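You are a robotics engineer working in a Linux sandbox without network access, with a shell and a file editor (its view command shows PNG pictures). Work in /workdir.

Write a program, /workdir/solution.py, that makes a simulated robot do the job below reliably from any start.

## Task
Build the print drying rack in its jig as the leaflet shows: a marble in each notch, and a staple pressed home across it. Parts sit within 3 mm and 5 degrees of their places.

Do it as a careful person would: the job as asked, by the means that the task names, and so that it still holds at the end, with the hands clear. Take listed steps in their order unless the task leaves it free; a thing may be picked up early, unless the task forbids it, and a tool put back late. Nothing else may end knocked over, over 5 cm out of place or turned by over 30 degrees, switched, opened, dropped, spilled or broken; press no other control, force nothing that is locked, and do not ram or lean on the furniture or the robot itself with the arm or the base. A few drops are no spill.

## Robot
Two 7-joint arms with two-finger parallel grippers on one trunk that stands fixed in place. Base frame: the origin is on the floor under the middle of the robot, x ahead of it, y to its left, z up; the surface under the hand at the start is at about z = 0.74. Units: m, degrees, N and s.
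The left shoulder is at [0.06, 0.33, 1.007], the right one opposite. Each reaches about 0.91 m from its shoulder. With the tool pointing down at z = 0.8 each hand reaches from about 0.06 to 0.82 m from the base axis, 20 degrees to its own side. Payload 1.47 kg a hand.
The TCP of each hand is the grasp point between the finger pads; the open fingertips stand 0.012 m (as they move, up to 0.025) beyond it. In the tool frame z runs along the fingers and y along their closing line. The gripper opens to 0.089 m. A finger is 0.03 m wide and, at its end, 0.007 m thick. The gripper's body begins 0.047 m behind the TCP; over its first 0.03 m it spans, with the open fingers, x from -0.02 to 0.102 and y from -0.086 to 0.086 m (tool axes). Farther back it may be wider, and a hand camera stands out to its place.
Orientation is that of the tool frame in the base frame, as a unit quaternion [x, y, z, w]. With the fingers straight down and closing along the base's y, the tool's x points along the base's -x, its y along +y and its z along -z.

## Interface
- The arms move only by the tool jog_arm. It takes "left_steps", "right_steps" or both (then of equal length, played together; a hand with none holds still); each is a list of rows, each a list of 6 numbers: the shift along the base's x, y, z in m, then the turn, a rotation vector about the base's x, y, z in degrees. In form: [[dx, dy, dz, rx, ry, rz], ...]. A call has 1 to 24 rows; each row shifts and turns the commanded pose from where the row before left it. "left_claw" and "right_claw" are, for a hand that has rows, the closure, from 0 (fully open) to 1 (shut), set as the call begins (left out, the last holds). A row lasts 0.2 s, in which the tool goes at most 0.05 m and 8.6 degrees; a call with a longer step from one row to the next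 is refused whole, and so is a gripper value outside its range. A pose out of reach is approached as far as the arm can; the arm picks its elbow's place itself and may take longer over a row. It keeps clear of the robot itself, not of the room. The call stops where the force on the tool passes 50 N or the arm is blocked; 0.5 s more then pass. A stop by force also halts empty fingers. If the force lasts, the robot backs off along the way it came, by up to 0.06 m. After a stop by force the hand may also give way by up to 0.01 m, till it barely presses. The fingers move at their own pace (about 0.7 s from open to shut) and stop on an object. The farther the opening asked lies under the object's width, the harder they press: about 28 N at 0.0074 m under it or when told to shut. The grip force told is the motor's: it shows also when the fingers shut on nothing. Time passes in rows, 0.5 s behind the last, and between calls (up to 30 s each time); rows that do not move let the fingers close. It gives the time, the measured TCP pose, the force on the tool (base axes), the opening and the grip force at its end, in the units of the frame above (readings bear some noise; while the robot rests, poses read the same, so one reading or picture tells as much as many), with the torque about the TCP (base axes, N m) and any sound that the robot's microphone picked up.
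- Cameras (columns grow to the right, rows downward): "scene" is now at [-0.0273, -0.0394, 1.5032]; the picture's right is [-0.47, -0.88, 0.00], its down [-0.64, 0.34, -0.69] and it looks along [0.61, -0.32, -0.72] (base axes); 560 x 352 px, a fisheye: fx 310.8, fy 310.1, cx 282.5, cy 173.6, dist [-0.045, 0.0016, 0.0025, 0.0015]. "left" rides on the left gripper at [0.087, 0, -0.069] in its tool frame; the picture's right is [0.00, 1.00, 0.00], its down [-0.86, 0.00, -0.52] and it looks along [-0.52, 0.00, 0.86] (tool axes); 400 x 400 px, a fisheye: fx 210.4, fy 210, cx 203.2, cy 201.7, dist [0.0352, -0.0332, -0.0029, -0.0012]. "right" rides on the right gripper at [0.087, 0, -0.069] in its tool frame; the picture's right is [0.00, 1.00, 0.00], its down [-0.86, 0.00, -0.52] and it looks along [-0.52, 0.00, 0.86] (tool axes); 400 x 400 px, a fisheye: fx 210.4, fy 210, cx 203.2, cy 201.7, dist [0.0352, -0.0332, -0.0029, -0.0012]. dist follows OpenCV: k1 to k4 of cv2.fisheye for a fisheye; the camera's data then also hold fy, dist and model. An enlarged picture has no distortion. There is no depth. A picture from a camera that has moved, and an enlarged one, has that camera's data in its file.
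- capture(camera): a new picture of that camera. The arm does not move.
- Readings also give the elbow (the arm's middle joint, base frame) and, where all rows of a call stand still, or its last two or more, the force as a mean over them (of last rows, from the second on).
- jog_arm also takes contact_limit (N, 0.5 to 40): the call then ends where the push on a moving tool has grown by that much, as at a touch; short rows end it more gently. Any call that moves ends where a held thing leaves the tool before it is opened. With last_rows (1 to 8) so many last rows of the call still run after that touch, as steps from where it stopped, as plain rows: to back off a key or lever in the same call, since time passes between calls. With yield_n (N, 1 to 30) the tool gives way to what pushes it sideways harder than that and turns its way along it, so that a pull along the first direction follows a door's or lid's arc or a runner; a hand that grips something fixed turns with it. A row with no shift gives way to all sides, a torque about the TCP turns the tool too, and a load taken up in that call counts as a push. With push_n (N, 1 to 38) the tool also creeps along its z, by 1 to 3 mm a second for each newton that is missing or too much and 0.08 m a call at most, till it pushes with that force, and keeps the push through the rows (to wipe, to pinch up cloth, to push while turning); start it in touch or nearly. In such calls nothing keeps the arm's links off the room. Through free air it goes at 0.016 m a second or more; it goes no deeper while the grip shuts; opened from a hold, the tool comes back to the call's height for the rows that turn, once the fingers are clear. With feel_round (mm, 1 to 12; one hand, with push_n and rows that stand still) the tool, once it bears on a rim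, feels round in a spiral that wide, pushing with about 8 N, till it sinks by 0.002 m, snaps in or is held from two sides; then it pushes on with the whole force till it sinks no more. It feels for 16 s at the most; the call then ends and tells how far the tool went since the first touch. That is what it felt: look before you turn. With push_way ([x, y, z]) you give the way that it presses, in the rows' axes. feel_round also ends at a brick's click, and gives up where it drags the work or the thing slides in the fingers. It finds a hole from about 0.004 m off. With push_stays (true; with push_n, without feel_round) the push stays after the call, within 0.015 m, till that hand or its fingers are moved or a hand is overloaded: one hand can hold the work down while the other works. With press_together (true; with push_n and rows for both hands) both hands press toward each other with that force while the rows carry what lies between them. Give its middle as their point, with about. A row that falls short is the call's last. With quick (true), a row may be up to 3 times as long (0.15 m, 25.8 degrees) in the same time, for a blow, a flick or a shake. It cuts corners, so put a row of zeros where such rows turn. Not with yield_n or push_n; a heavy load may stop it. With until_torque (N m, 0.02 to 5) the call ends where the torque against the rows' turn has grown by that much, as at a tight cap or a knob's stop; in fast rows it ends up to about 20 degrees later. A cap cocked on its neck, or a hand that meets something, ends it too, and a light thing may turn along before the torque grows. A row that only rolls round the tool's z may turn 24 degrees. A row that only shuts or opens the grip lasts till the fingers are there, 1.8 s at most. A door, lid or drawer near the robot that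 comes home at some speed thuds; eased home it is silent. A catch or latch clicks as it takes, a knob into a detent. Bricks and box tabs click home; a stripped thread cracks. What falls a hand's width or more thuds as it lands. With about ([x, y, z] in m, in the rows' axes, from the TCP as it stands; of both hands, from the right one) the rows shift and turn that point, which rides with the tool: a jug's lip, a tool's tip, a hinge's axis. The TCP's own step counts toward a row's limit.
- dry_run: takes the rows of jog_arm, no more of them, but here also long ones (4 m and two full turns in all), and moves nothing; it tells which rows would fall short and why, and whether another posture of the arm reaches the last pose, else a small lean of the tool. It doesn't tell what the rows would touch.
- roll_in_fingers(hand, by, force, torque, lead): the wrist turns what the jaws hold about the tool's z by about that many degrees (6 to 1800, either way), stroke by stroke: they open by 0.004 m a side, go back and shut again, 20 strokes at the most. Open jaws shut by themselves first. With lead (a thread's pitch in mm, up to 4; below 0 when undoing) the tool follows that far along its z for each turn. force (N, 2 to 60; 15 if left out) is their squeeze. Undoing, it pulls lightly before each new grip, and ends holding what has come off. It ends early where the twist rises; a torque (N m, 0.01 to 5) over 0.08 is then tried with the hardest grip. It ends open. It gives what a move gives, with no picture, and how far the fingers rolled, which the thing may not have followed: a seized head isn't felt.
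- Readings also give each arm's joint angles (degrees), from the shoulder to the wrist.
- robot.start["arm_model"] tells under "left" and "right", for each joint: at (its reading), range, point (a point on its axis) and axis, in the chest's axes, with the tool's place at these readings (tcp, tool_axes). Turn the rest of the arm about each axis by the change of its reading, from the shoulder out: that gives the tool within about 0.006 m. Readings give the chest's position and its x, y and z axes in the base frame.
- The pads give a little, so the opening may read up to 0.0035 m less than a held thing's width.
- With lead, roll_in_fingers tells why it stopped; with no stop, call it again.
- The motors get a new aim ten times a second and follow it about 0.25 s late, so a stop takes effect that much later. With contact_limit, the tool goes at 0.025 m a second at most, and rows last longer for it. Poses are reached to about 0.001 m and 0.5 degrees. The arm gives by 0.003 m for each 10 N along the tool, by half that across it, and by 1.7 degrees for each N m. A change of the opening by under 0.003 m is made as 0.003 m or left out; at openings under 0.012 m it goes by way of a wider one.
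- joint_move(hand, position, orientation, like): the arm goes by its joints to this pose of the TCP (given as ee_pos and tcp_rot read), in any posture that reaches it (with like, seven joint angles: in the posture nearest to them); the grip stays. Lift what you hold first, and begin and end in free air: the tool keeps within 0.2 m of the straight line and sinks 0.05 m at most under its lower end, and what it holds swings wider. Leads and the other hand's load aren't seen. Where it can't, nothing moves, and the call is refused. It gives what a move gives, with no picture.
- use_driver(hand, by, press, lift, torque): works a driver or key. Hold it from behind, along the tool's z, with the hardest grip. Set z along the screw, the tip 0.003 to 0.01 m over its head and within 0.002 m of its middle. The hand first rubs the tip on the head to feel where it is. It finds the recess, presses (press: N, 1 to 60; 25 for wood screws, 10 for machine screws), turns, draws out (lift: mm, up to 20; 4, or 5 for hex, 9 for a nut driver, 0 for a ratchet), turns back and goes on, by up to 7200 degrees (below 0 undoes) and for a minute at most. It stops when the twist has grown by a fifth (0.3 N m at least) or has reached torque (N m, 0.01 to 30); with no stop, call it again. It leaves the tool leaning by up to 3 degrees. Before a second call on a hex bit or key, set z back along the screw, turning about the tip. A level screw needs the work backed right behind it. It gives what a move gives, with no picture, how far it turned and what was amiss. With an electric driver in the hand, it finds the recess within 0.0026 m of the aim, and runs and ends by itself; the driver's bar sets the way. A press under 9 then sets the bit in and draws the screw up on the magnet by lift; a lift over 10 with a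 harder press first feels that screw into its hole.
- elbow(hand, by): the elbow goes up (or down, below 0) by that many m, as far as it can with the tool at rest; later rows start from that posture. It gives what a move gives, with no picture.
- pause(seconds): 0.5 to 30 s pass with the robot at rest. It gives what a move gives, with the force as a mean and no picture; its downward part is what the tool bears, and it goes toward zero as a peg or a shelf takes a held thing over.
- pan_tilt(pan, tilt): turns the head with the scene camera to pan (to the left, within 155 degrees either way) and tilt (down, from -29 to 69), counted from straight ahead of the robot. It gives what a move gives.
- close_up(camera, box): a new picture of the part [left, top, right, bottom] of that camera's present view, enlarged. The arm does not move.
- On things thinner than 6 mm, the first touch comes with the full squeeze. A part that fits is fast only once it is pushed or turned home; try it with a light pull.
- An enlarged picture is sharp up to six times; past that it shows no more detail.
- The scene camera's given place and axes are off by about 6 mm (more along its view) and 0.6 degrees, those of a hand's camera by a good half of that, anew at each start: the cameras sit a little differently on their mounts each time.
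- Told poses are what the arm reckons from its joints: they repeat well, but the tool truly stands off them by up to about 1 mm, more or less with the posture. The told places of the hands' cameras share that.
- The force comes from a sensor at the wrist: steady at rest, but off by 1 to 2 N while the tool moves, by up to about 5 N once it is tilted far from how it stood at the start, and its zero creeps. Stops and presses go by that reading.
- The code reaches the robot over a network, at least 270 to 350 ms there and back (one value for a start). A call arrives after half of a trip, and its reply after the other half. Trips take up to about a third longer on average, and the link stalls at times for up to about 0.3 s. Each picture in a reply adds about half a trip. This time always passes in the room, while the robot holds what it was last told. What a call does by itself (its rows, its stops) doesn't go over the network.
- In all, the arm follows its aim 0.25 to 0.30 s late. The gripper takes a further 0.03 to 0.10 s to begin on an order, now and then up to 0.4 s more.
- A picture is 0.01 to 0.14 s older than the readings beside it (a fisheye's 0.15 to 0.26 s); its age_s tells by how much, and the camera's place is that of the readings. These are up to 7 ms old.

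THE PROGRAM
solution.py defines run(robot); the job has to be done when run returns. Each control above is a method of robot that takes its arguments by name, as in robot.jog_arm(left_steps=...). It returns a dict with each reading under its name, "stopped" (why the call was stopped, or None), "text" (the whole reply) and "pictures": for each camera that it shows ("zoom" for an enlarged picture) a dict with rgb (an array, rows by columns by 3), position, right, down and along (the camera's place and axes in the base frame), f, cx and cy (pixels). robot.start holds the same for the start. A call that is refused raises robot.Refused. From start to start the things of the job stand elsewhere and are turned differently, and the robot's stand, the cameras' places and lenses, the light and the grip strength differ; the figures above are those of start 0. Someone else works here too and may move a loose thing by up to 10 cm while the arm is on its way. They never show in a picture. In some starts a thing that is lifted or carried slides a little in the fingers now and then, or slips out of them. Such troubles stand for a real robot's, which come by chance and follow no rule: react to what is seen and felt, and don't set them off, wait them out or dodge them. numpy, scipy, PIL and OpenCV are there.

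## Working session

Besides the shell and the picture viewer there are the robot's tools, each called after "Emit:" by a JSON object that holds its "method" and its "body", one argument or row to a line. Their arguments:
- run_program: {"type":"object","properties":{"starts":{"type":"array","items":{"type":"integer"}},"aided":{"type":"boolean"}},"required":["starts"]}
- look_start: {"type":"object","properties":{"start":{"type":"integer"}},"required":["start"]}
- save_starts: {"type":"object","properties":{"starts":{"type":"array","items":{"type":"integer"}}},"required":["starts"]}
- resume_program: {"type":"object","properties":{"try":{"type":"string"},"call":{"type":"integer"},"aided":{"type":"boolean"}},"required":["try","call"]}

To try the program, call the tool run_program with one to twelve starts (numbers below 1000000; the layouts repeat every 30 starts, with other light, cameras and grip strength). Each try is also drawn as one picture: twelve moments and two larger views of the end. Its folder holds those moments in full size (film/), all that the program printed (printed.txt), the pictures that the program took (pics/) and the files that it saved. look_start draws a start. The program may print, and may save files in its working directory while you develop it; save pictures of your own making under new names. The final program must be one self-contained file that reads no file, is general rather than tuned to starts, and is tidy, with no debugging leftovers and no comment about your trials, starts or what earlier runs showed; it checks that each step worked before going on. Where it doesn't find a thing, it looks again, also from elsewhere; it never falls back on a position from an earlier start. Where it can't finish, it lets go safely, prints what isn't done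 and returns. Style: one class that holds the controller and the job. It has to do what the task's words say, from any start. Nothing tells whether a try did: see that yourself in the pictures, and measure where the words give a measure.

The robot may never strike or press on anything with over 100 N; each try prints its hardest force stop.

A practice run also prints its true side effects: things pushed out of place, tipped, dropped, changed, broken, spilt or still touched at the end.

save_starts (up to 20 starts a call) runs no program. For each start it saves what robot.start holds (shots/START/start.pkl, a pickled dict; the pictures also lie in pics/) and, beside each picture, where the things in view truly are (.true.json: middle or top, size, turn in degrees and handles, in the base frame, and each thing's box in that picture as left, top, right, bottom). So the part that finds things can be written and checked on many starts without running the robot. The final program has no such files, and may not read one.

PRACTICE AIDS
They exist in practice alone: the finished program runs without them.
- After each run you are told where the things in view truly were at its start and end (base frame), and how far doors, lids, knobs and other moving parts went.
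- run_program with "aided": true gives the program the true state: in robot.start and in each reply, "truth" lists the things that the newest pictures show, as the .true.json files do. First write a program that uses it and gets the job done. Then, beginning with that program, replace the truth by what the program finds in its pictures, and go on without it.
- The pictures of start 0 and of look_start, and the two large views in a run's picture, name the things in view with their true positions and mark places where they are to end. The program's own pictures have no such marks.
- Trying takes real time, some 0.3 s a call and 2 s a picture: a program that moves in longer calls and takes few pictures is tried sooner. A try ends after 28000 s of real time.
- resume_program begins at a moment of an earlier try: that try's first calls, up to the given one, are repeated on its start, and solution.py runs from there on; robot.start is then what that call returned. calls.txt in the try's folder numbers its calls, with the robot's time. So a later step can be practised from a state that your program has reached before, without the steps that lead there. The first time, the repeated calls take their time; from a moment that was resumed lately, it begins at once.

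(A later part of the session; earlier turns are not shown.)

```bash
cd /workdir/dev; cmp ../solution.py solution_033.py && echo clean; L=../runs/038_start280/log.txt; grep -n "STOP" $L | grep -v "as much as was asked" | sed 's/fit_staple>//g' | cut -c1-330; n=$(grep -n "STOP" $L | grep -v "as much as was asked\|left the tool" | head -1 | cut -d: -f1); sed -n "$((n-7)),$((n+4))p" $L | sed 's/fit_staple>//g' | cut -c1-170; grep -B2 -A3 REFUSED $L | sed 's/fit_staple>//g' | cut -c1-150; sed -n '/def way_out/,/def take_marble/p' p/4_job.py
```

```text
clean
392:#195 t353.1 fetch_staple>right_staple>hang_staple>lay_down_staple>travel>swing [ 406.9 -146.7  831.4] F [ 0.6 -3.1 -1.6] w 37.6 0.1 STOP stopped (right hand): the held thing left the tool; the commanded pose is now the measured one
456:#233 t420.0 fetch_staple>right_staple>lift_fallen_staple>set_fingers [ 359.7 -114.2  769.1] F [ 0.2  0.2 -0.3] w 50.0 0.1 STOP stopped in row 1 (right hand): the force on the tool passed its limit at 50 N (the readings are from after the
#227 pic23 fetch_staple>find_stray_staple>see_staple>look_at
SEEN (array([-86., -68.,   5.]), 90) err (np.float64(2.0), np.float64(2.4))
#228 t409.8 fetch_staple>right_staple>lift_fallen_staple>set_fingers [ 357.2 -131.5  841.3] F [ 0.2  0.1 -0.4] w 57.2 0.0 
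#229 t411.6 fetch_staple>right_staple>lift_fallen_staple>travel>swing [ 352.1 -125.   830.4] F [ 0.1  0.1 -0.3] w 57.2 0.0 
#230 t415.0 fetch_staple>right_staple>lift_fallen_staple>approach>slide [ 357.9 -115.2  773. ] F [0.1 0.3 0. ] w 57.2 0.0 
#231 t417.5 fetch_staple>right_staple>lift_fallen_staple>slide [ 358.3 -114.7  767.7] F [-0.3 -0.2  1.6] w 57.2 0.7 STOP stopped in row 8 (right hand): the force on the t
#232 t418.8 fetch_staple>right_staple>lift_fallen_staple>slide [ 358.4 -114.4  767.5] F [-0.9 -0.7  4.8] w 57.6 1.4 
#233 t420.0 fetch_staple>right_staple>lift_fallen_staple>set_fingers [ 359.7 -114.2  769.1] F [ 0.2  0.2 -0.3] w 50.0 0.1 STOP stopped in row 1 (right hand): the force on
#234 t423.6 fetch_staple>right_staple>lift_fallen_staple>slide [ 351.7 -124.6  829.6] F [ 0.1  0.4 -0.5] w 50.4 0.1 
#235 t426.1 fetch_staple>right_staple>hang_staple>lay_down_staple>travel>swing [ 352.1 -393.6  829. ] F [ 0.3  0.  -0.4] w 50.4 0.0 
#236 t430.6 fetch_staple>right_staple>hang_staple>lay_down_staple>slide [ 352.9 -392.9  779.9] F [ 0.3 -0.1 -0.2] w 50.0 0.1 
#237 t432.0 fetch_staple>right_staple>hang_staple>lay_down_staple>set_fingers [ 353.  -392.9  780. ] F [ 0.2 -0.2 -0.2] w 58.0 0.0 
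#526 t1049.7 fetch_staple>take_staple>slide [ 381.4 -393.5  817.6] F [ 0.6 -1.1 -0.6] w 51.1 28.1 
#527 t1051.3 insert_staple>insert_staple>travel>slide [ 381.9 -393.8  835.5] F [ 0.4 -1.2 -0.5] w 51.1 28.0 
REFUSED insert_staple>insert_staple>travel>swing it found no way there; nothing moved
REFUSED insert_staple>insert_staple>travel>swing it found no way there; nothing moved
#528 t1060.2 insert_staple>insert_staple>travel>swing [ 425.1 -130.4  885. ] F [ 0.8 -0.4 -0.2] w 51.1 27.6 
#529 t1061.9 insert_staple>insert_staple>travel>swing [ 424.7 -129.8  830.1] F [ 0.7  0.  -0.2] w 51.1 28.0 
#530 pic9 insert_staple>insert_staple>aim_staple>look_at
    def way_out(self, points, radius, solids):
        """A short way that takes a small thing, given as rounded points, toward open ground."""
        ways = ring((0, 0, 0), 9, 24)[:, :3] @ self.jig[:3, :3].T
        paths = ways[:, None] * np.arange(1, 9)[:, None]
        room = np.min([distance(point + paths, solids) for point in points], axis=0) - radius
        openness = np.cumprod(room > -2, axis=1) * np.minimum(room + 2, 15)
        return ways[openness.sum(axis=1).argmax()]

    def stroke(self, tops, way, headings, solids):
        """Set the edge of the closed fingertips lightly on one of the tops, and draw it along."""
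        choices = [(lean > 30, moved_to(self.jig, top) @ pointing_down(heading, lean)
                    @ shift(15 * np.sign(lean), 0, -fingertip(0)))
                   for top, heading, lean in product(tops, headings, (30, -25, 45))]
        pose = self.best_pose(choices, (0,), solids, 4)
        require(pose is not None, 'the fingers cannot get at a part')
        self.set_fingers(0)
        self.travel(shift(z=35) @ pose)
        require(self.slide(shift(z=4) @ pose, 20, touch=3), 'the fingers met something too soon')
        require(not self.slide(shift(z=-4) @ pose, 4, touch=1.5), 'the fingers felt nothing')
        self.jog([(0, 0, -1, 0, 0, 0), np.zeros(6)])
        count = int(norm(way)) + 1
        self.jog([np.r_[way / count, 0, 0, 0]] * count + [np.zeros(6)] * 3)
        self.jog([(0, 0, 0.5, 0, 0, 0)] * 10 + [(0, 0, 6, 0, 0, 0)] * 6)

    def roll_marble(self, marble, way, headings):
        """Roll a marble some millimetres; the fingers on its top go twice as far."""
        self.stroke([marble + (0, 0, MARBLE_RADIUS) - way / 2], 2 * way, headings, self.around(marble))

    def take_marble(self, marble):
```

```bash
cd /workdir; ls; ls dev dev/p; wc -l solution.py dev/p/*.py; cmp solution.py dev/solution_033.py && echo same; ls runs | tail -8
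```

```text
dev
pics
runs
shots
solution.py
start0
dev:
CAL.pkl
J.pkl
S_old.pkl
V.pkl
arm.py
b.png
ba.py
ba2.py
base.py
base2.py
c.png
cover.py
cover.txt
dl.sh
e1.py
e10.py
e11.py
e12.py
e13.py
e2.py
e3.py
e4.py
e5.py
e6.py
e7.py
e8.py
e9.py
ed.py
fits.py
jigs.py
kin.py
lab.py
m0.png
m12.png
m18.png
m24.png
m4.npy
m6.png
mk.sh
mkdrop.py
mont.py
p
p_v1
p_v2
p_v3
plan.py
pr.sh
rec.py
show.py
sim.py
slips.py
solution_033.py
st.py
stub.py
sum.sh
t1.py
t10.py
t11.py
t12.py
t13.py
t14.py
t15.py
t16.py
t17.py
t18.py
t19.py
t2.py
t20.py
t21.py
t22.py
t23.py
t24.py
t25.py
t26.py
t27.py
t28.py
t29.py
t3.py
t30.py
t31.py
t32.py
t33.py
t34.py
t35.py
t36.py
t37.py
t38.py
t39.py
t4.py
t40.py
t41.py
t42.py
t5.py
t6.py
t7.py
t8.py
t9.py
truth.py
v.py
vars.py
vs.py

dev/p:
1_geometry.py
2_vision.py
2b_outlines.py
3_control.py
4_job.py
  1369 solution.py
   230 dev/p/1_geometry.py
   154 dev/p/2_vision.py
   251 dev/p/2b_outlines.py
   190 dev/p/3_control.py
   558 dev/p/4_job.py
  2752 total
same
037_start265
037_start266
038_start272
038_start278
038_start280
038_start281
038_start284
038_start295
```

```bash
cd /workdir/dev; cat p/1_geometry.py p/2_vision.py
```

```text
"""Build the print drying rack: the rail into its jig, three marbles, three staples.

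Lengths are in millimetres and angles in degrees; poses are 4 x 4 matrices. The frames of
the jig and of the rail have x along the rail, y away from the notches' mouths and z up.
The jig's origin lies on the table, the rail's in the middle of its top.
"""
from functools import lru_cache
from itertools import islice, product

import cv2
import numpy as np
from numpy.linalg import inv, norm
from scipy.optimize import least_squares
from scipy.spatial.transform import Rotation

# The station, in the jig's frame. A box is its lowest and its highest corner.
TABLE = 740.0
TABLE_TOP = ((-900, -900, -30), (900, 900, 0))
PLATE_TOP = 9.0
PLATE = ((-145, -48, 0), (145, 48, PLATE_TOP))
FENCES = (((96.5, 28.5, 0), (120.5, 40.5, 21)), ((96.5, -40.5, 0), (120.5, -28.5, 21)),
          ((120.5, -40.5, 0), (134.5, 40.5, 21)))
SCREWS = np.array([(x, y, PLATE_TOP) for x in (-80, 80) for y in (-39.3, 39.3)])
WALL = ((293, -900, -900), (900, 900, 900))
STAPLE_BLOCK = ((-33, -70, 0), (33, 70, 18))
DIMPLE_BLOCK = ((-20, -70, 0), (20, 70, 14))
BLOCK_PLACES = (-45, 0, 45)
OPEN_GROUND = (0, -120, 90)
LEAFLET = ((-212, -2, -30), (212, 60, 305))
LEAFLET_LEAN = 28

# The parts.
RAIL_WIDTH, RAIL_HEIGHT = 56.0, 26.0
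RAIL = ((-120, -28, -RAIL_HEIGHT), (120, 28, 0))
RAIL_PIECES = (((-120, -28, -RAIL_HEIGHT), (120, 28, -22)), ((-120, 14, -22), (120, 28, 0)),
               *(((left, -28, -22), (right, 28, 0))
                 for left, right in ((-120, -91), (-64, -15), (12, 61), (88, 120))))
NOTCHES = (76, 0, -76)
NOTCH_OUTLINE = np.array([(-15, -28), (-2.3, -28), (16.8, 14), (-15, 14)])
HOLE_LINE = -3.0
MARBLE_RADIUS = 10.0
MARBLE_PLACE = (-3.0, 1.0, -12.0)  # from midway between the holes of its notch
STAPLE_WIDTH, LEG_LENGTH, WIRE_WIDTH = 51.0, 19.5, 3.0
STOCK_HEIGHT = 25.5  # of the bar of a staple that stands in its block
HANG_ANGLE = 48  # at most, of the legs of a staple that hangs across the dimple block

# The arm.
TRAVEL_HEIGHT = TABLE + 95
ELBOW_SWIVEL = 22
SEED_POSTURES = ((-90, -30, 80, 120, 30, 60, 0), (-90, -30, 80, 140, 110, 40, 0))
JOINT_MARGIN = 6
HOVER = 60.0
FULL_PRESS = 40.0  # newtons
LEFT_HAND_REST = (380, 270, 1060)
# Where the hand's camera sees the whole station: a place in the jig's frame, heading and lean.
OVERVIEWS = (((10, 10, 250), 285, 10), ((10, -20, 230), 285, 3), ((10, -50, 210), 285, -5),
             ((40, -40, 210), 0, 10), ((-40, -40, 210), 180, 10), ((0, -60, 210), 90, 10),
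             ((0, -130, 190), 270, 10))
ALL_HEADINGS = range(0, 360, 30)

# Searching and trying.
CROWD = 60  # poses that a search for an outline keeps
ATTEMPTS, SETBACKS = 20, 7  # allowed for each step


def require(condition, trouble):
    if not condition:
        raise RuntimeError(trouble)


# ---------------------------------------------------------------- geometry

def shift(x=0.0, y=0.0, z=0.0):
    pose = np.eye(4)
    pose[:3, 3] = x, y, z
    return pose


def turn(x=0.0, y=0.0, z=0.0):
    """The pose that turns by a rotation vector."""
    pose = np.eye(4)
    pose[:3, :3] = cv2.Rodrigues(np.radians([x, y, z]))[0]
    return pose


def apply(pose, points):
    return np.asarray(points, float) @ pose[:3, :3].T + pose[:3, 3]


def origin(pose):
    return pose[:3, 3].copy()


def moved_to(pose, point):
    return shift(*(point - origin(pose))) @ pose


def raised_to(pose, height):
    return shift(z=max(0.0, height - pose[2, 3])) @ pose


def rotation_between(first, second):
    """The rotation vector, in base axes, that turns the first pose into the second."""
    return Rotation.from_matrix(second[:3, :3] @ first[:3, :3].T).as_rotvec(degrees=True)


def unit(vector):
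    return vector / norm(vector, axis=-1, keepdims=True)


def pointing_down(heading, lean=0.0):
    """The tool with its camera toward heading, and its fingers swung that way by lean."""
    return turn(z=heading) @ turn(x=180) @ turn(y=lean)


def distance(points, solids):
    """Each point's distance from the nearest solid: a pose, a box and a rounding radius."""
    nearest = np.full(np.shape(points)[:-1], np.inf)
    for pose, (low, high), rounding in solids:
        local = apply(inv(pose), points)
        beyond = np.maximum(low - local, local - high)
        gap = norm(np.maximum(beyond, 0), axis=-1) + np.minimum(beyond.max(axis=-1), 0)
        nearest = np.minimum(nearest, gap - rounding)
    return nearest


def known(solids):
    return [solid for solid in solids if solid[0] is not None]


def box_points(box, step):
    """Points spread over the faces of a box."""
    low, high = np.array(box, float)
    axes = [np.linspace(a, b, int(np.ceil((b - a) / step)) + 1) for a, b in zip(low, high)]
    points = np.array(list(product(*axes)))
    return points[((points == low) | (points == high)).any(axis=1)]


# ---------------------------------------------------------------- hand and arm

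def fingertip(width):
    """How far the fingertips stand beyond the TCP; they swing on links 55 mm long."""
    return np.sqrt(55.0 ** 2 - (width / 2 - 8.9) ** 2) - 30.0


STAPLE_IN_HAND = shift(z=fingertip(STAPLE_WIDTH) - 7) @ inv(pointing_down(270))


@lru_cache(maxsize=None)
def hand_points(width):
    """The outside of the gripper at an opening, in the tool frame."""
    pad, tip = width / 2, fingertip(width)
    half = np.vstack([box_points(box, step) for box, step in (
        (((-15, pad, tip - 12), (15, pad + 7, tip)), 4),
        (((-15, pad, tip - 40), (15, pad + 7, tip - 17)), 8),
        (((-9, pad + 7, tip - 40), (9, pad + 15, tip - 11)), 8),
        (((-15, pad, tip - 55), (15, pad + 22, tip - 38)), 15),
        (((-15, pad, tip - 75), (15, pad + 38, tip - 52)), 20),
        (((-20, 0, -80), (20, 58 + 0.7 * pad, -47)), 25),
        (((-40, 0, -160), (40, 52, -80)), 40),
        (((-60, 0, -125), (-40, 20, -83)), 25),
        (((62, 0, -110), (108, 24, -47)), 25),
        (((-50, 0, -200), (50, 50, -150)), 50))])
    return np.vstack([half, half * (1, -1, 1)])


def arm_model(start):
    """The right arm's joints as the robot describes them."""
    told = start['arm_model']['right']
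    tool = shift(*(1000 * np.array(told['tcp'])))
    tool[:3, :3] = np.transpose(told['tool_axes'])
    chest = shift(*(1000 * np.array(start['chest position'])))
    chest[:3, :3] = np.transpose(start['chest axes'])
    return {'chest': chest, 'tool': tool, 'point': 1000 * np.array(told['point']),
            'axis': unit(np.array(told['axis'])), 'at': np.array(told['at']),
            'range': np.array(told['range'])}


def forward_kinematics(model, joints):
    """The tool's pose, and a point on each joint's axis with that axis."""
    chain, points, axes = model['chest'], [], []
    for point, axis, angle in zip(model['point'], model['axis'], joints - model['at']):
        points.append(apply(chain, point))
        axes.append(chain[:3, :3] @ axis)
        link = turn(*(axis * angle))
        link[:3, 3] = point - link[:3, :3] @ point
        chain = chain @ link
    return chain @ model['tool'], points, axes


def arm_gaps(points, axes, solids):
    """How far the housings of the elbow and the wrist stay from the solids."""
    centres = [points[3] - 80 * axes[3], points[4] - 55 * axes[5], points[4],
               points[6] - 95 * axes[6]]
    return distance(centres, solids) - (60, 50, 50, 48)


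def elbow_swivel(points):
    """How far the elbow leans to the left of the line from the shoulder to the wrist."""
    reach = unit(points[4] - points[0])
    left = unit(np.array([-reach[1], reach[0], 0]))
    elbow = points[3] - points[0]
    return np.degrees(np.arctan2(elbow @ left, elbow @ np.cross(reach, left)))


def inverse_kinematics(model, pose, solids):
    """Joint angles for a pose that keep the arm off the solids, or None."""
    def misfit(joints, limited):
        tool, points, axes = forward_kinematics(model, joints)
        return np.r_[3 * (origin(tool) - origin(pose)), 400 * (tool - pose)[:3, :3].ravel(),
                     2 * (joints - np.clip(joints, low, high))[:limited],
                     0.05 * (elbow_swivel(points) - ELBOW_SWIVEL),
                     0.2 * np.minimum(arm_gaps(points, axes, solids) - 25, 0)]

    low, high = model['range'].T + [[JOINT_MARGIN], [-JOINT_MARGIN]]
    for joints in np.array(SEED_POSTURES, float):
        joints[6] = -rotation_between(forward_kinematics(model, joints)[0], pose)[2]
        joints = least_squares(misfit, joints, args=(6,), method='lm', ftol=1e-3, max_nfev=300).x
        if joints[1] > 0:  # of the shoulder's two mirrored postures, always take the same
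            joints[:3] = joints[0] + 180, -joints[1], joints[2] + 180
        joints = (joints + 180) % 360 - 180
        fit = least_squares(misfit, joints, args=(7,), method='lm', ftol=1e-3, max_nfev=300)
        _, points, axes = forward_kinematics(model, fit.x)
        reached = np.abs(fit.fun[:19]).max() < 2 and -5 < elbow_swivel(points) < 55
        cramped = fit.x[3] > 160 and fit.x[4] > 90
        if reached and not cramped and arm_gaps(points, axes, solids).min() > 8:
            return fit.x
    return None


# ---------------------------------------------------------------- pictures

def told_pose(picture):
    """The camera's pose as the robot tells it."""
    pose = shift(*(1000 * np.array(picture['position'])))
    axes = np.column_stack([picture['right'], picture['down'], picture['along']])
    pose[:3, :3] = Rotation.from_matrix(axes).as_matrix()
    return pose


def through_lens(view, points):
    """The pixels of points that are given in the camera's frame."""
    x, y, z = np.moveaxis(points, -1, 0)
    scale = 1 / np.maximum(z, 1)
    if 'dist' in view:
        off_axis = np.hypot(x, y) + 1e-6
        angle = np.arctan2(off_axis, z)
        scale = angle * np.polyval(np.float32([*view['dist'][::-1], 1]), angle ** 2) / off_axis
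    return np.stack([x * scale * view['f'] + view['cx'],
                     y * scale * view.get('fy', view['f']) + view['cy']], axis=-1)


def project(view, points):
    return through_lens(view, apply(inv(view['pose']), points))


def in_picture(view, points):
    pixels = project(view, points)
    return ((pixels >= 0) & (pixels <= np.array(view['rgb'].shape[1::-1]) - 1)).all(axis=-1)


def seen_on(view, points, plane):
    """Where the camera's rays through the points meet the xy plane of a pose."""
    eye, normal = origin(view['pose']), plane[:3, 2]
    rays = np.asarray(points) - eye
    return eye + rays * np.expand_dims((origin(plane) - eye) @ normal / (rays @ normal), -1)


def facing(view, point):
    """A frame at a point with its z along the camera's ray."""
    pose = shift(*point)
    ray = unit(point - origin(view['pose']))
    right = unit(np.cross(view['pose'][:3, 1], ray))
    pose[:3, :3] = np.column_stack([right, np.cross(ray, right), ray])
    return pose


def blurred(image, pixels):
    return cv2.GaussianBlur(image.astype(np.float32), (0, 0), pixels)


def flatten(view, plane, reach, step):
    """The picture drawn onto the xy plane of a pose, out to reach on either side."""
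    columns, rows = (np.arange(-n, n + 1) * step for n in np.round(np.divide(reach, step)))
    x, y = np.meshgrid(columns, rows)
    pixels = project(view, apply(plane, np.dstack([x, y, 0 * x]))).astype(np.float32)
    middle = pixels[len(rows) // 2:, len(columns) // 2:]
    blur = max(0.6, 0.4 * norm(middle[1, 1] - middle[0, 0]))
    smooth = blurred(view['rgb'], blur)
    return cv2.remap(smooth, pixels, None, cv2.INTER_CUBIC, borderMode=cv2.BORDER_REPLICATE)


def log_colours(image):
    return np.log(np.maximum(image, 0).astype(np.float32) + 8)


def looks(image):
    """Warmth, greenness and brightness: channels in which a cast is only an offset."""
    red, green, blue = cv2.split(log_colours(image))
    return cv2.merge([red - blue, 2 * (green - 0.65 * red - 0.35 * blue), 0.6 * green])


def paleness(image):
    """The blue channel, in which paper is far brighter than wood or the mat."""
    return image[..., 2].astype(np.float32)


def sketch(reach, patches):
    """A drawing of a thing on the mat from above; a patch is a colour and an outline."""
    fine = 4
    half = np.round(np.divide(reach, MAP_STEP)).astype(int)
    image = np.full((*(2 * half[::-1] + 1) * fine, 3), MAT_COLOUR, np.uint8)
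    for colour, outline in patches:
        pixels = (np.array(outline) / MAP_STEP + half + 0.5) * fine - 0.5
        cv2.fillPoly(image, [pixels.round().astype(np.int32)], colour)
    return cv2.resize(image, None, fx=1 / fine, fy=1 / fine, interpolation=cv2.INTER_AREA)


def footprint(box):
    (left, near, _), (right, far, _) = box
    return np.array([(left, near), (right, near), (right, far), (left, far)])


def from_middle(image, rows, columns):
    """Pixels as points counted from the middle of an image."""
    return np.column_stack([columns - image.shape[1] // 2, rows - len(image) // 2, 0 * rows])


def find_sketch(view, drawing, plane, reach, yaws=(0,), channels=looks):
    """The pose within reach on a plane where the picture is most like a drawing, and how like."""
    size = norm(reach) + norm(drawing.shape[:2]) * MAP_STEP / 2
    image, drawing = channels(flatten(view, plane, (size, size), MAP_STEP)), channels(drawing)
    centre, best = (len(image) // 2,) * 2, (plane, -1.0)
    for yaw in yaws:
        turned = cv2.warpAffine(image, cv2.getRotationMatrix2D(centre, float(yaw), 1),
                                image.shape[:2], borderMode=cv2.BORDER_REPLICATE)
        likeness = cv2.matchTemplate(turned, drawing, cv2.TM_CCOEFF_NORMED)
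        rows, columns = np.nonzero(likeness > max(best[1], 0.2))
        places = apply(turn(z=yaw), MAP_STEP * from_middle(likeness, rows, columns))
        scores = likeness[rows, columns] * (np.abs(places[:, :2]) <= reach).all(axis=1)
        if scores.max(initial=-1) > best[1]:
            best = plane @ shift(*places[scores.argmax()]) @ turn(z=yaw), scores.max()
    return best


def spots(image, plane, step, least):
    """The points of a plane where a flattened image has peaks above least, the highest first."""
    size = int(20 / step) | 1
    rows, columns = np.nonzero((image == cv2.dilate(image, np.ones((size, size)))) & (image > least))
    return apply(plane, step * from_middle(image, rows, columns)[np.argsort(-image[rows, columns])])


def blue_spots(view, plane, reach):
    """Where on a plane the picture shows something blue of a marble's size."""
    red, green, blue = cv2.split(log_colours(flatten(view, plane, reach, 1.0)))
    blueness = np.clip(np.minimum(blue - red, 2.5 * (blue - green)), 0, 0.8)
    return spots(blurred(blueness, 5) - blurred(blueness, 14), plane, 1.0, 0.12)


def wires_in(view, point, staples):
    """The view with only what is thin, grey and bright left in it, less the given staples."""
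    image = blurred(view['rgb'], 1)
    red, green, blue = cv2.split(image)
    greenness = np.maximum(green - np.maximum(red, blue), 0)
    grey = np.maximum(2 * image.min(axis=2) - image.max(axis=2) - 3 * greenness, 0) / image.mean()
    size = int(6 * view['f'] / norm(origin(view['pose']) - point)) | 1
    brush = cv2.getStructuringElement(cv2.MORPH_ELLIPSE, (size, size))
    wires = cv2.morphologyEx(grey, cv2.MORPH_TOPHAT, brush)
    for staple in staples:
        bar = project(view, apply(staple, [(-24, 0, 0), (24, 0, 0)]))
        cv2.polylines(wires, [bar.astype(np.int32)], False, 0, size)
    return dict(view, rgb=cv2.merge([0.15 * np.clip(wires, 0.15, 0.5)] * 3))


MAP_STEP = 2.0
MAT_COLOUR, WOOD, SHADED_WOOD = (70, 76, 73), (170, 130, 80), (55, 40, 25)
GREEN, PAPER = (55, 88, 60), (210, 210, 200)
JIG_SKETCH = sketch((157, 60), [(WOOD, footprint(PLATE))]
                    + [(GREEN, side * footprint(fence)) for fence in FENCES for side in (-1, 1)])
RAIL_SKETCH = sketch((130, 38), [(WOOD, footprint(RAIL))]
                     + [(SHADED_WOOD, NOTCH_OUTLINE + (notch, 0)) for notch in NOTCHES])
LEAFLET_SKETCH = sketch((260, 16), [(PAPER, footprint(((-210, 0, 0), (210, 40, 0))))])
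```

```bash
cd /workdir/dev; cat p/2b_outlines.py p/3_control.py
```

```text
# ---------------------------------------------------------------- outlines

def edges(corners, radius=0.0, step=4.0):
    """A line through corners as an outline: rows of a point, a direction and a rounding radius."""
    rows = []
    for start, end in zip(np.array(corners[:-1], float), corners[1:]):
        count = int(np.ceil(norm(end - start) / step))
        rows += [np.r_[start + (end - start) * (i + 0.5) / count, unit(end - start), radius]
                 for i in range(count)]
    return np.array(rows)


def ring(centre, radius, count, rounding=0.0):
    """A level circle as an outline."""
    angles = np.linspace(0, 2 * np.pi, count, endpoint=False)
    outward = np.column_stack([np.cos(angles), np.sin(angles), np.zeros(count)])
    return np.column_stack([centre + radius * outward, np.cross(outward, (0, 0, 1)),
                            np.full(count, rounding)])


def edge_field(view):
    """Each pixel's edge, as a vector at twice its angle whose length tells how sharp it is."""
    image = view['rgb'].astype(np.float32)
    detail = blurred(image, 0.8) - 0.8 * blurred(image, 2.5)
    along = cv2.Sobel(detail, -1, 0, 1) - 1j * cv2.Sobel(detail, -1, 1, 0)
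    energy = (np.abs(along) ** 2).sum(axis=2)
    field = (along ** 2).sum(axis=2) / (blurred(energy, 3) + 3 * np.median(energy) + 0.01)
    field /= (np.abs(field) + 1e-3) ** 0.4
    return np.dstack([field.real, field.imag]).astype(np.float32)


def outline_pixels(view, outline, poses):
    """Where an outline lies in a picture at each of the poses, and which way it runs there."""
    local = (inv(view['pose']) @ poses)[:, :3].astype(np.float32)
    outline = outline.astype(np.float32)
    axes = local[:, :, :3].transpose(0, 2, 1)
    points, ways = outline[:, :3] @ axes + local[:, None, :, 3], outline[:, 3:6] @ axes
    if outline[:, 6].any():
        points += outline[:, 6:] * unit(np.cross(ways, points))
    pixels = through_lens(view, points)
    return pixels, through_lens(view, points + ways) - pixels


def agreement(view, field, outline, poses):
    """How well each row of an outline lies on an edge of the picture, at each of the poses."""
    pixels, ways = outline_pixels(view, outline, poses)
    seen = cv2.remap(field, pixels, None, cv2.INTER_LINEAR).view(np.complex64)[..., 0]
    ways = ways.view(np.complex64)[..., 0] + 1e-6
    return (seen * ways.conj() / ways).real


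def evolve(merit, tries, slack, random):
    """Differential evolution within plus and minus slack; the survivors, the best first."""
    merits = merit(tries)
    for _ in range(18):
        best = np.argsort(-merits)[:CROWD]
        tries, merits = tries[best], merits[best]
        leader, one, other = (tries[random.integers(n, size=CROWD)] for n in (CROWD // 4, CROWD, CROWD))
        rivals = tries + random.uniform(0.3, 1, (CROWD, 1)) * (leader - tries + one - other)
        rivals = np.clip(rivals, -slack, slack)
        theirs = merit(rivals)
        tries[theirs > merits] = rivals[theirs > merits]
        merits = np.maximum(merits, theirs)
    return tries[np.argsort(-merits)], merits.max()


def fit_outline(views, outline, guess, slack, searches=1):
    """The pose near a guess at which an outline agrees best with the pictures, and how well.

    slack bounds the shifts along and the turns about the guess's axes. Each search runs on
    edges that are blurred at first and sharp at the end.
    """
    def poses(changes):
        moves = np.tile(np.eye(4), (len(changes), 1, 1))
        moves[:, :3, 3] = changes[:, :3]
        moves[:, :3, :3] = Rotation.from_euler('xyz', changes[:, 3:], degrees=True).as_matrix()
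        return guess @ moves

    def merit(changes):
        placed = poses(changes)
        return np.mean([agreement(view, field, outline, placed).mean(axis=1)
                        for view, field in zip(views, fields)], axis=0)

    random, slack, fits = np.random.default_rng(0), np.array(slack, float), []
    sharp = [edge_field(view) for view in views]
    scales = [view['f'] / norm(origin(view['pose']) - origin(guess)) for view in views]
    lever = np.r_[1, 1, 1, np.radians([norm(np.cross(outline[:, :3], axis), axis=1).mean() + 1
                                       for axis in np.eye(3)])]
    widest = min((slack * lever).max() / 6, 3)
    for search in range(searches):
        changes = slack * random.triangular(-1, 0, 1, (15 * CROWD, 6))
        for blur in np.geomspace(widest / (1 + search % 3), 0.3 / max(scales), 4):
            fields = [blurred(field, blur * scale) for field, scale in zip(sharp, scales)]
            jitter = random.normal(np.repeat(changes[:CROWD], 3, axis=0), blur / lever)
            changes = np.clip(np.vstack([changes[CROWD:], changes[:CROWD:6], jitter]), -slack, slack)
            changes, best = evolve(merit, changes, slack, random)
        fits.append((poses(changes)[0], best))
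    return best_fit(fits)


def best_fit(fits):
    return max(fits, key=lambda fit: fit[1])


def solve_mount(finger_sights, tool, jig_sights, jig):
    """The camera's error on its mount and the jig's pose that make all the sights agree.

    The fingers' sights were taken with the tool at the given pose.
    """
    def poses(values):
        return shift(*values[:3]) @ turn(*values[3:6]), jig @ shift(*values[6:9]) @ turn(z=values[9])

    def misfit(values):
        mount_error, placed = poses(values)
        errors = [values[:9] / (30, 30, 30, 4, 4, 4, 300, 300, 5)]
        for frame, sights in ((tool, finger_sights), (placed, jig_sights)):
            for picture, points, pixels in sights:
                view = dict(picture, pose=told_pose(picture) @ mount_error)
                off = (project(view, apply(frame, points)) - pixels) / view['f']
                errors.append(200 * off.ravel() / np.sqrt(len(points)))
        return np.concatenate(errors)

    return poses(least_squares(misfit, np.zeros(10)).x)


def rim(corners, height, step=8.0):
    return edges([(x, y, height) for x, y in [*corners, corners[0]]], step=step)


def finger_outline(width):
    """The edges of both fingers that the hand's camera sees, in the tool frame."""
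    lines = (([(14.4, 7.4, -21), (14.4, 7.4, -1)], 2), ([(14.4, 7.4, -1), (14.4, 1.7, -1)], 0.8),
             ([(13.2, 1.7, -1.6), (13.2, -0.1, -1.6)], 0.9),
             ([(13.2, -0.1, -1.6), (-14.4, -0.1, -1.6), (-14.4, -0.1, -25)], 2),
             ([(8.4, 9, -12.6), (8.4, 13.4, -12.6)], 0.9), ([(8.4, 13.4, -12.6), (8.4, 13.4, -27)], 2))
    return np.vstack([edges(np.add(line, (0, width / 2, fingertip(width))) * (1, side, 1), step=step)
                      for line, step in lines for side in (-1, 1)])


def rail_outline():
    """The rail's top with its notches, eyelets and holes."""
    near = [(-120, -28), *np.vstack([NOTCH_OUTLINE[[0, 3, 2, 1]] + (x, 0) for x in sorted(NOTCHES)])]
    return np.vstack([rim([*near, (120, -28), (120, 28), (-120, 28)], 0)]
                     + [ring((x, 17, 0), 3.5, 12) for x in (-111, 111)]
                     + [HOLES_OUTLINE + (x, HOLE_LINE, 0, 0, 0, 0, 0) for x in NOTCHES])


def staple_outline():
    """The staple with its origin in the middle of its bar and its legs down."""
    bend = [(22.5 + 1.5 * np.sin(a), 0, 1.5 * np.cos(a) - 1.5) for a in np.linspace(0, np.pi / 2, 7)]
    tip = (24, 0, -LEG_LENGTH)
    lines = (([(0, 0, 0), *bend], 4), ([bend[-1], tip], 1.5))
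    half = np.vstack([edges(line, radius, step) for line, step in lines for radius in (-1.5, 1.5)]
                     + [ring(tip, 1.5, 24)])
    return np.vstack([half, half * (-1, 1, 1, -1, 1, 1, 1)])


STAPLE_OUTLINE = staple_outline()
STAPLE_TOP_OUTLINE = STAPLE_OUTLINE[STAPLE_OUTLINE[:, 2] > -7]
WIRE_CORNERS = ((-24, 0, -LEG_LENGTH), (-24, 0, 0), (24, 0, 0), (24, 0, -LEG_LENGTH))
WIRE_OUTLINE = np.vstack([edges(WIRE_CORNERS, radius, 2.5) for radius in (-1.5, 1.5)])
MARBLE_OUTLINE = ring((0, 0, 0), 0, 72, MARBLE_RADIUS)
HOLES_OUTLINE = np.vstack([ring((x, 0, 0), 1.95, 16) for x in (-24, 24)])
FENCE_RIM = np.array([(100, 40.4, 17), (134.4, 40.4, 17), (134.4, -40.4, 17), (100, -40.4, 17)])
JIG_OUTLINE = np.vstack([rim(footprint(PLATE), PLATE_TOP - 1, 6)] + [ring(at, 3.7, 12) for at in SCREWS]
                        + [edges(FENCE_RIM * (side, 1, 1), step=6) for side in (-1, 1)])
RAIL_OUTLINE = rail_outline()
NOTCH_RIM = np.vstack([edges([(x, y - HOLE_LINE, 0) for x, y in NOTCH_OUTLINE[[0, 3, 2, 1]]], step=3),
                       HOLES_OUTLINE])
BAR_OUTLINE = np.vstack([edges([(-21, 0, 0), (21, 0, 0)], radius, 3) for radius in (-1.5, 1.5)])
DIMPLE_BLOCK_OUTLINE = np.vstack([rim(footprint(DIMPLE_BLOCK), 14, 4)]
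                                 + [ring((0, y, 14), 6, 16) for y in BLOCK_PLACES])
STAPLE_BLOCK_OUTLINE = np.vstack([rim(footprint(STAPLE_BLOCK), 18, 4)]
                                 + [BAR_OUTLINE + (0, y, STOCK_HEIGHT, 0, 0, 0, 0) for y in BLOCK_PLACES])
LEAFLET_OUTLINE = edges(apply(turn(x=-LEAFLET_LEAN),
                              [(-210, 0, 150), (-210, 0, 0), (210, 0, 0), (210, 0, 150)]), step=6)


# ---------------------------------------------------------------- finding the parts

def sight(view, outline, frame, slack, least):
    """The view with an outline's points and their pixels, in a list that is empty if not seen."""
    pose, merit = fit_outline([view], outline, frame, slack, 12)
    points = outline[in_picture(view, apply(pose, outline[:, :3])), :3]
    return [(view, points, project(view, apply(pose, points)))] if merit > least else []


def find_leaflet(view, jig):
    """The pose of the middle of the leaflet's foot, with z up the sheet, or None."""
    foot, likeness = find_sketch(view, LEAFLET_SKETCH, jig @ shift(y=150), (130, 120),
                                 range(-30, 31, 3), paleness)
    foot, merit = fit_outline([view], LEAFLET_OUTLINE, foot, (100, 15, 0, 0, 0, 5), 3)
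    return foot @ turn(x=-LEAFLET_LEAN) if likeness > 0.4 and merit > 0.7 else None


def find_block(view, outline, guess):
    pose, merit = fit_outline([view], outline, guess, (35, 35, 0, 0, 0, 3), 3)
    return pose if merit > 0.65 else None


def find_rail(view, jig):
    """The rail's pose, or None. It may lie either way round, and tilted on something."""
    plane = jig @ shift(0, -50, RAIL_HEIGHT + 4)
    found, _ = find_sketch(view, RAIL_SKETCH, plane, (240, 200), range(0, 360, 6))
    fits = [fit_outline([view], RAIL_OUTLINE, guess @ turn(z=yaw), (20, 20, 20, 45, 10, 8), 6)
            for guess in (found, jig @ shift(z=PLATE_TOP + RAIL_HEIGHT + 4)) for yaw in (0, 180)]
    pose, merit = best_fit(fits)
    return pose if merit > 1.05 else None


def find_marble(view, point, reach):
    """The centre of a marble that the picture shows within reach of a point, or None."""
    plane = facing(view, point)
    blue = blue_spots(view, plane, (reach + 20, reach + 20))
    guesses = [facing(view, guess) for guess in (point, *blue) if norm(guess - point) < reach]
    pose, merit = best_fit(fit_outline([view], MARBLE_OUTLINE, guess, (8, 8, depth, 0, 0, 0))
                           for guess in guesses for depth in (5, 25))
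    is_blue = (norm(blue - seen_on(view, origin(pose), plane), axis=1) < 5).any()
    return origin(pose) if merit > (0.6 if is_blue else 0.85) else None


def on_leaflet(view, point, leaflet):
    """Whether what the picture shows toward a point is printed on the leaflet."""
    across, _, up = apply(inv(leaflet), seen_on(view, point, leaflet @ turn(x=90)))
    behind = apply(inv(leaflet), seen_on(view, point, shift(z=TABLE)))[1] > 0
    return behind and up > 0 and abs(across) < LEAFLET[1][0]


def way_to_place(view, holes):
    """The way from the marble in a notch to its place there, or None if the notch is empty."""
    place = holes @ shift(*MARBLE_PLACE)
    marble = find_marble(view, origin(place), 14)
    return None if marble is None else origin(place) - seen_on(view, marble, place)


def shows_bar(view, holes):
    """Whether a staple stands in the holes of a notch."""
    return fit_outline([view], BAR_OUTLINE, holes @ shift(z=5), (0, 1.5, 4, 0, 0, 1.5))[1] > 0.8


def resting_place(view, marble, solids):
    """The place on the camera's ray through a marble at which it can rest on one of the solids."""
    places = []
    for solid in solids:
        pose, (_, high), _ = solid
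        place = seen_on(view, marble, pose @ shift(z=high[2] + MARBLE_RADIUS))
        if distance(place, [solid]) < MARBLE_RADIUS + 0.2 and distance(place, solids) > MARBLE_RADIUS - 4:
            places.append(place)
    return min(places, key=lambda place: norm(place - marble), default=marble)


class RackBuilder:
    """Drives the right arm through the steps of the leaflet, checking each of them."""

    def __init__(self, robot):
        self.robot = robot
        self.reading = dict(robot.start)
        self.arm = arm_model(robot.start)
        self.lens = robot.start['pictures']['right']
        self.camera = inv(self.tool) @ told_pose(self.lens)
        self.mount_error = np.eye(4)
        self.aim = self.tool  # the pose last commanded
        self.jig = self.rail = self.leaflet = self.staple_block = self.dimple_block = None
        self.marbles = []
        self.stocked, self.fitted = [], []  # the poses of staples
        self.laid_down = []  # where a loose staple was left
        self.load = np.empty((0, 3))  # points on the held rail, in the tool frame
        self.snaps = 0

    # ------------------------------------------------------------ readings

    def send(self, control, **arguments):
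        """Call a control, and keep its readings and the snaps that were heard."""
        reply = getattr(self.robot, control)(**arguments)
        self.reading.update(reply)
        if reply.get('stopped'):
            self.aim = self.tool
        self.snaps += any(line.startswith('heard') and 'snap' in line
                          for line in reply['text'].splitlines())
        return reply

    @property
    def tool(self):
        pose = shift(*(1000 * np.array(self.reading['right_ee_pos'])))
        pose[:3, :3] = Rotation.from_quat(self.reading['right_tcp_rot']).as_matrix()
        return pose

    @property
    def width(self):
        return 1000 * self.reading['right_width']

    @property
    def force(self):
        return np.array(self.reading['right_wrist_force'])

    def holds(self, width):
        return -4.5 < self.width - width < 2.5

    # ------------------------------------------------------------ room to move

    def walls(self):
        """The tall solids."""
        return known([(self.jig, WALL, 0), (self.leaflet, LEAFLET, 0)])

    def fixtures(self):
        """The low solids that stay where they are."""
        fences = [(self.jig @ turn(z=yaw), fence, 0) for fence in FENCES for yaw in (0, 180)]
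        return known([(self.jig, PLATE, 0), *fences, (self.staple_block, STAPLE_BLOCK, 0),
                      (self.dimple_block, DIMPLE_BLOCK, 0)])

    def supports(self):
        """The solids that a small thing may lie on."""
        pieces = known([(self.rail, piece, 0) for piece in RAIL_PIECES])
        return [(self.jig, TABLE_TOP, 0), *self.fixtures(), *pieces]

    def staples(self):
        """The staples that stand in their block or in the rail."""
        return [(staple, ((-24, 0, -9), (24, 0, 0)), 1.5) for staple in self.stocked + self.fitted]

    def obstacles(self):
        solids = self.walls() + self.fixtures() + self.staples() + known([(self.rail, RAIL, 0)])
        return solids + [(shift(*marble), np.zeros((2, 3)), MARBLE_RADIUS) for marble in self.marbles]

    def posture(self, pose):
        return inverse_kinematics(self.arm, pose, self.walls())

    def way_is_clear(self, goal):
        """Whether the hand, its load and the arm stay clear on the way to these joint angles."""
        start, solids = np.array(self.reading['right_joint angles']), self.obstacles()
        body, gaps = np.vstack([hand_points(round(self.width)), self.load]), []
        for joints in np.linspace(start, goal, 8 + int(np.abs(goal - start).max() / 5)):
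            tool, points, axes = forward_kinematics(self.arm, joints)
            placed = apply(tool, body)
            gaps.append(min(distance(placed, solids).min(), placed[:, 2].min() - TABLE - 15,
                            arm_gaps(points, axes, solids).min()))
        return gaps[-1] > 3 and min(gaps) >= min(14, gaps[0] - 2, gaps[-1] - 2)

    # ------------------------------------------------------------ motion

    def jog(self, rows, **options):
        """Play rows of shifts and turns; tells whether they ran to their end."""
        for row in rows:
            self.aim = moved_to(turn(*row[3:]) @ self.aim, origin(self.aim) + row[:3])
        steps = np.array(rows, float) / (1000, 1000, 1000, 1, 1, 1)
        return not self.send('jog_arm', right_steps=steps.tolist(), **options)['stopped']

    def set_fingers(self, width):
        if abs(width - self.width) > 1:
            self.jog(np.zeros((2, 6)), right_claw=float(np.clip(1 - width / 89, 0, 1)))

    def slide(self, goal, speed=60.0, touch=None):
        """Go straight to a pose nearby; with touch, stop at a push of that many newtons."""
        way = np.r_[origin(goal) - origin(self.aim), rotation_between(self.aim, goal)]
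        count = int(np.clip(np.ceil(max(norm(way[:3]) / (0.2 * speed), norm(way[3:]) / 4)), 1, 23))
        options = {} if touch is None else {'contact_limit': touch}
        return self.jog([way / count] * count + [np.zeros(6)], **options)

    def approach(self, grasp, thing):
        """Bring the open fingers round a thing."""
        self.slide(grasp, 25, touch=4)
        arrived = norm(origin(self.tool) - origin(grasp)) < 3
        require(arrived, f'the fingers met something beside {thing}')

    def rise(self, height, speed=60.0):
        return self.slide(shift(z=height) @ self.tool, speed)

    def swing(self, pose):
        """Go to a pose by the joints, if the way is clear."""
        joints = self.posture(pose)
        if joints is None or not self.way_is_clear(joints):
            return False
        try:
            reply = self.send('joint_move', hand='right', position=(origin(pose) / 1000).tolist(),
                              orientation=Rotation.from_matrix(pose[:3, :3]).as_quat().tolist(),
                              like=joints.tolist())
        except self.robot.Refused:
            return False
        require(not reply['stopped'], 'the arm was stopped on its way')
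        self.aim = pose
        return True

    def travel(self, goal):
        """Go to a pose in free air, if need be by way of the open space in front of the jig."""
        if np.allclose(goal, self.aim, atol=0.001) or self.swing(goal):
            return
        height = max(TRAVEL_HEIGHT, min(self.tool[2, 3], goal[2, 3]))
        if self.tool[2, 3] < height - 2:
            require(self.slide(raised_to(self.tool, height)), 'the arm was stopped on its way up')
        hub = apply(self.jig, (-30, -80, height + 30 - TABLE))
        route = [moved_to(self.tool, hub), moved_to(goal, hub), raised_to(goal, height + 50),
                 raised_to(goal, height), goal]
        while route:
            reached = next((i for i in reversed(range(len(route))) if self.swing(route[i])), None)
            require(reached is not None, 'the arm has no clear way')
            route = route[reached + 1:]

    def best_pose(self, choices, widths, solids, least=1.0):
        """The best of the (cost, pose) choices that is in reach and leaves the hand room, or None."""
        body = np.vstack([hand_points(width) for width in widths])
        share = np.where(body[:, 2] < -20, 0.5, 1.0)
        best, lowest = None, np.inf
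        for cost, pose in sorted(choices, key=lambda choice: choice[0]):
            if cost >= lowest:
                break
            if distance(apply(pose, body[::13]), solids).min() < least:
                continue
            room = min(10, (distance(apply(pose, body), solids) * share).min())
            if room >= least and cost + 40 / room - 4 < lowest:
                if all(self.posture(pose @ shift(z=-back)) is not None for back in (0, HOVER)):
                    best, lowest = pose, cost + 40 / room - 4
        return best

    def let_go(self):
        """Set down whatever the hand holds, and draw the hand back."""
        if self.reading['right_grip_force'] > 5 and self.width > 1.5:
            self.slide(shift(z=TABLE - self.tool[2, 3]) @ self.tool, 25, touch=4)
            self.set_fingers(self.width + 8)
        self.load = np.empty((0, 3))
        if self.tool[2, 3] < TRAVEL_HEIGHT - 10:
            self.slide(self.tool @ shift(z=self.tool[2, 3] - TRAVEL_HEIGHT))

    # ------------------------------------------------------------ looking

    def view_of(self, picture):
        return dict(picture, pose=told_pose(picture) @ self.mount_error)

    def look(self, camera='right'):
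        """A wide picture."""
        return self.view_of(self.robot.capture(camera=camera)['pictures'][camera])

    def look_at(self, points, margin):
        """An enlarged picture from the hand that shows the points with a margin round them."""
        wide = dict(self.lens, pose=self.tool @ self.camera @ self.mount_error)
        around = np.reshape(points, (-1, 1, 3)) + margin * np.vstack([np.eye(3), -np.eye(3)])
        pixels = project(wide, around.reshape(-1, 3))
        size = np.array(wide['rgb'].shape[1::-1])
        half = np.clip(np.ptp(pixels, axis=0).max(), size.min() / 6, size.min() * 0.7) / 2
        middle = np.clip((pixels.min(axis=0) + pixels.max(axis=0)) / 2, half, size - half)
        box = np.r_[middle - half, middle + half].round().astype(int).tolist()
        return self.view_of(self.robot.close_up(camera='right', box=box)['pictures']['zoom'])
```

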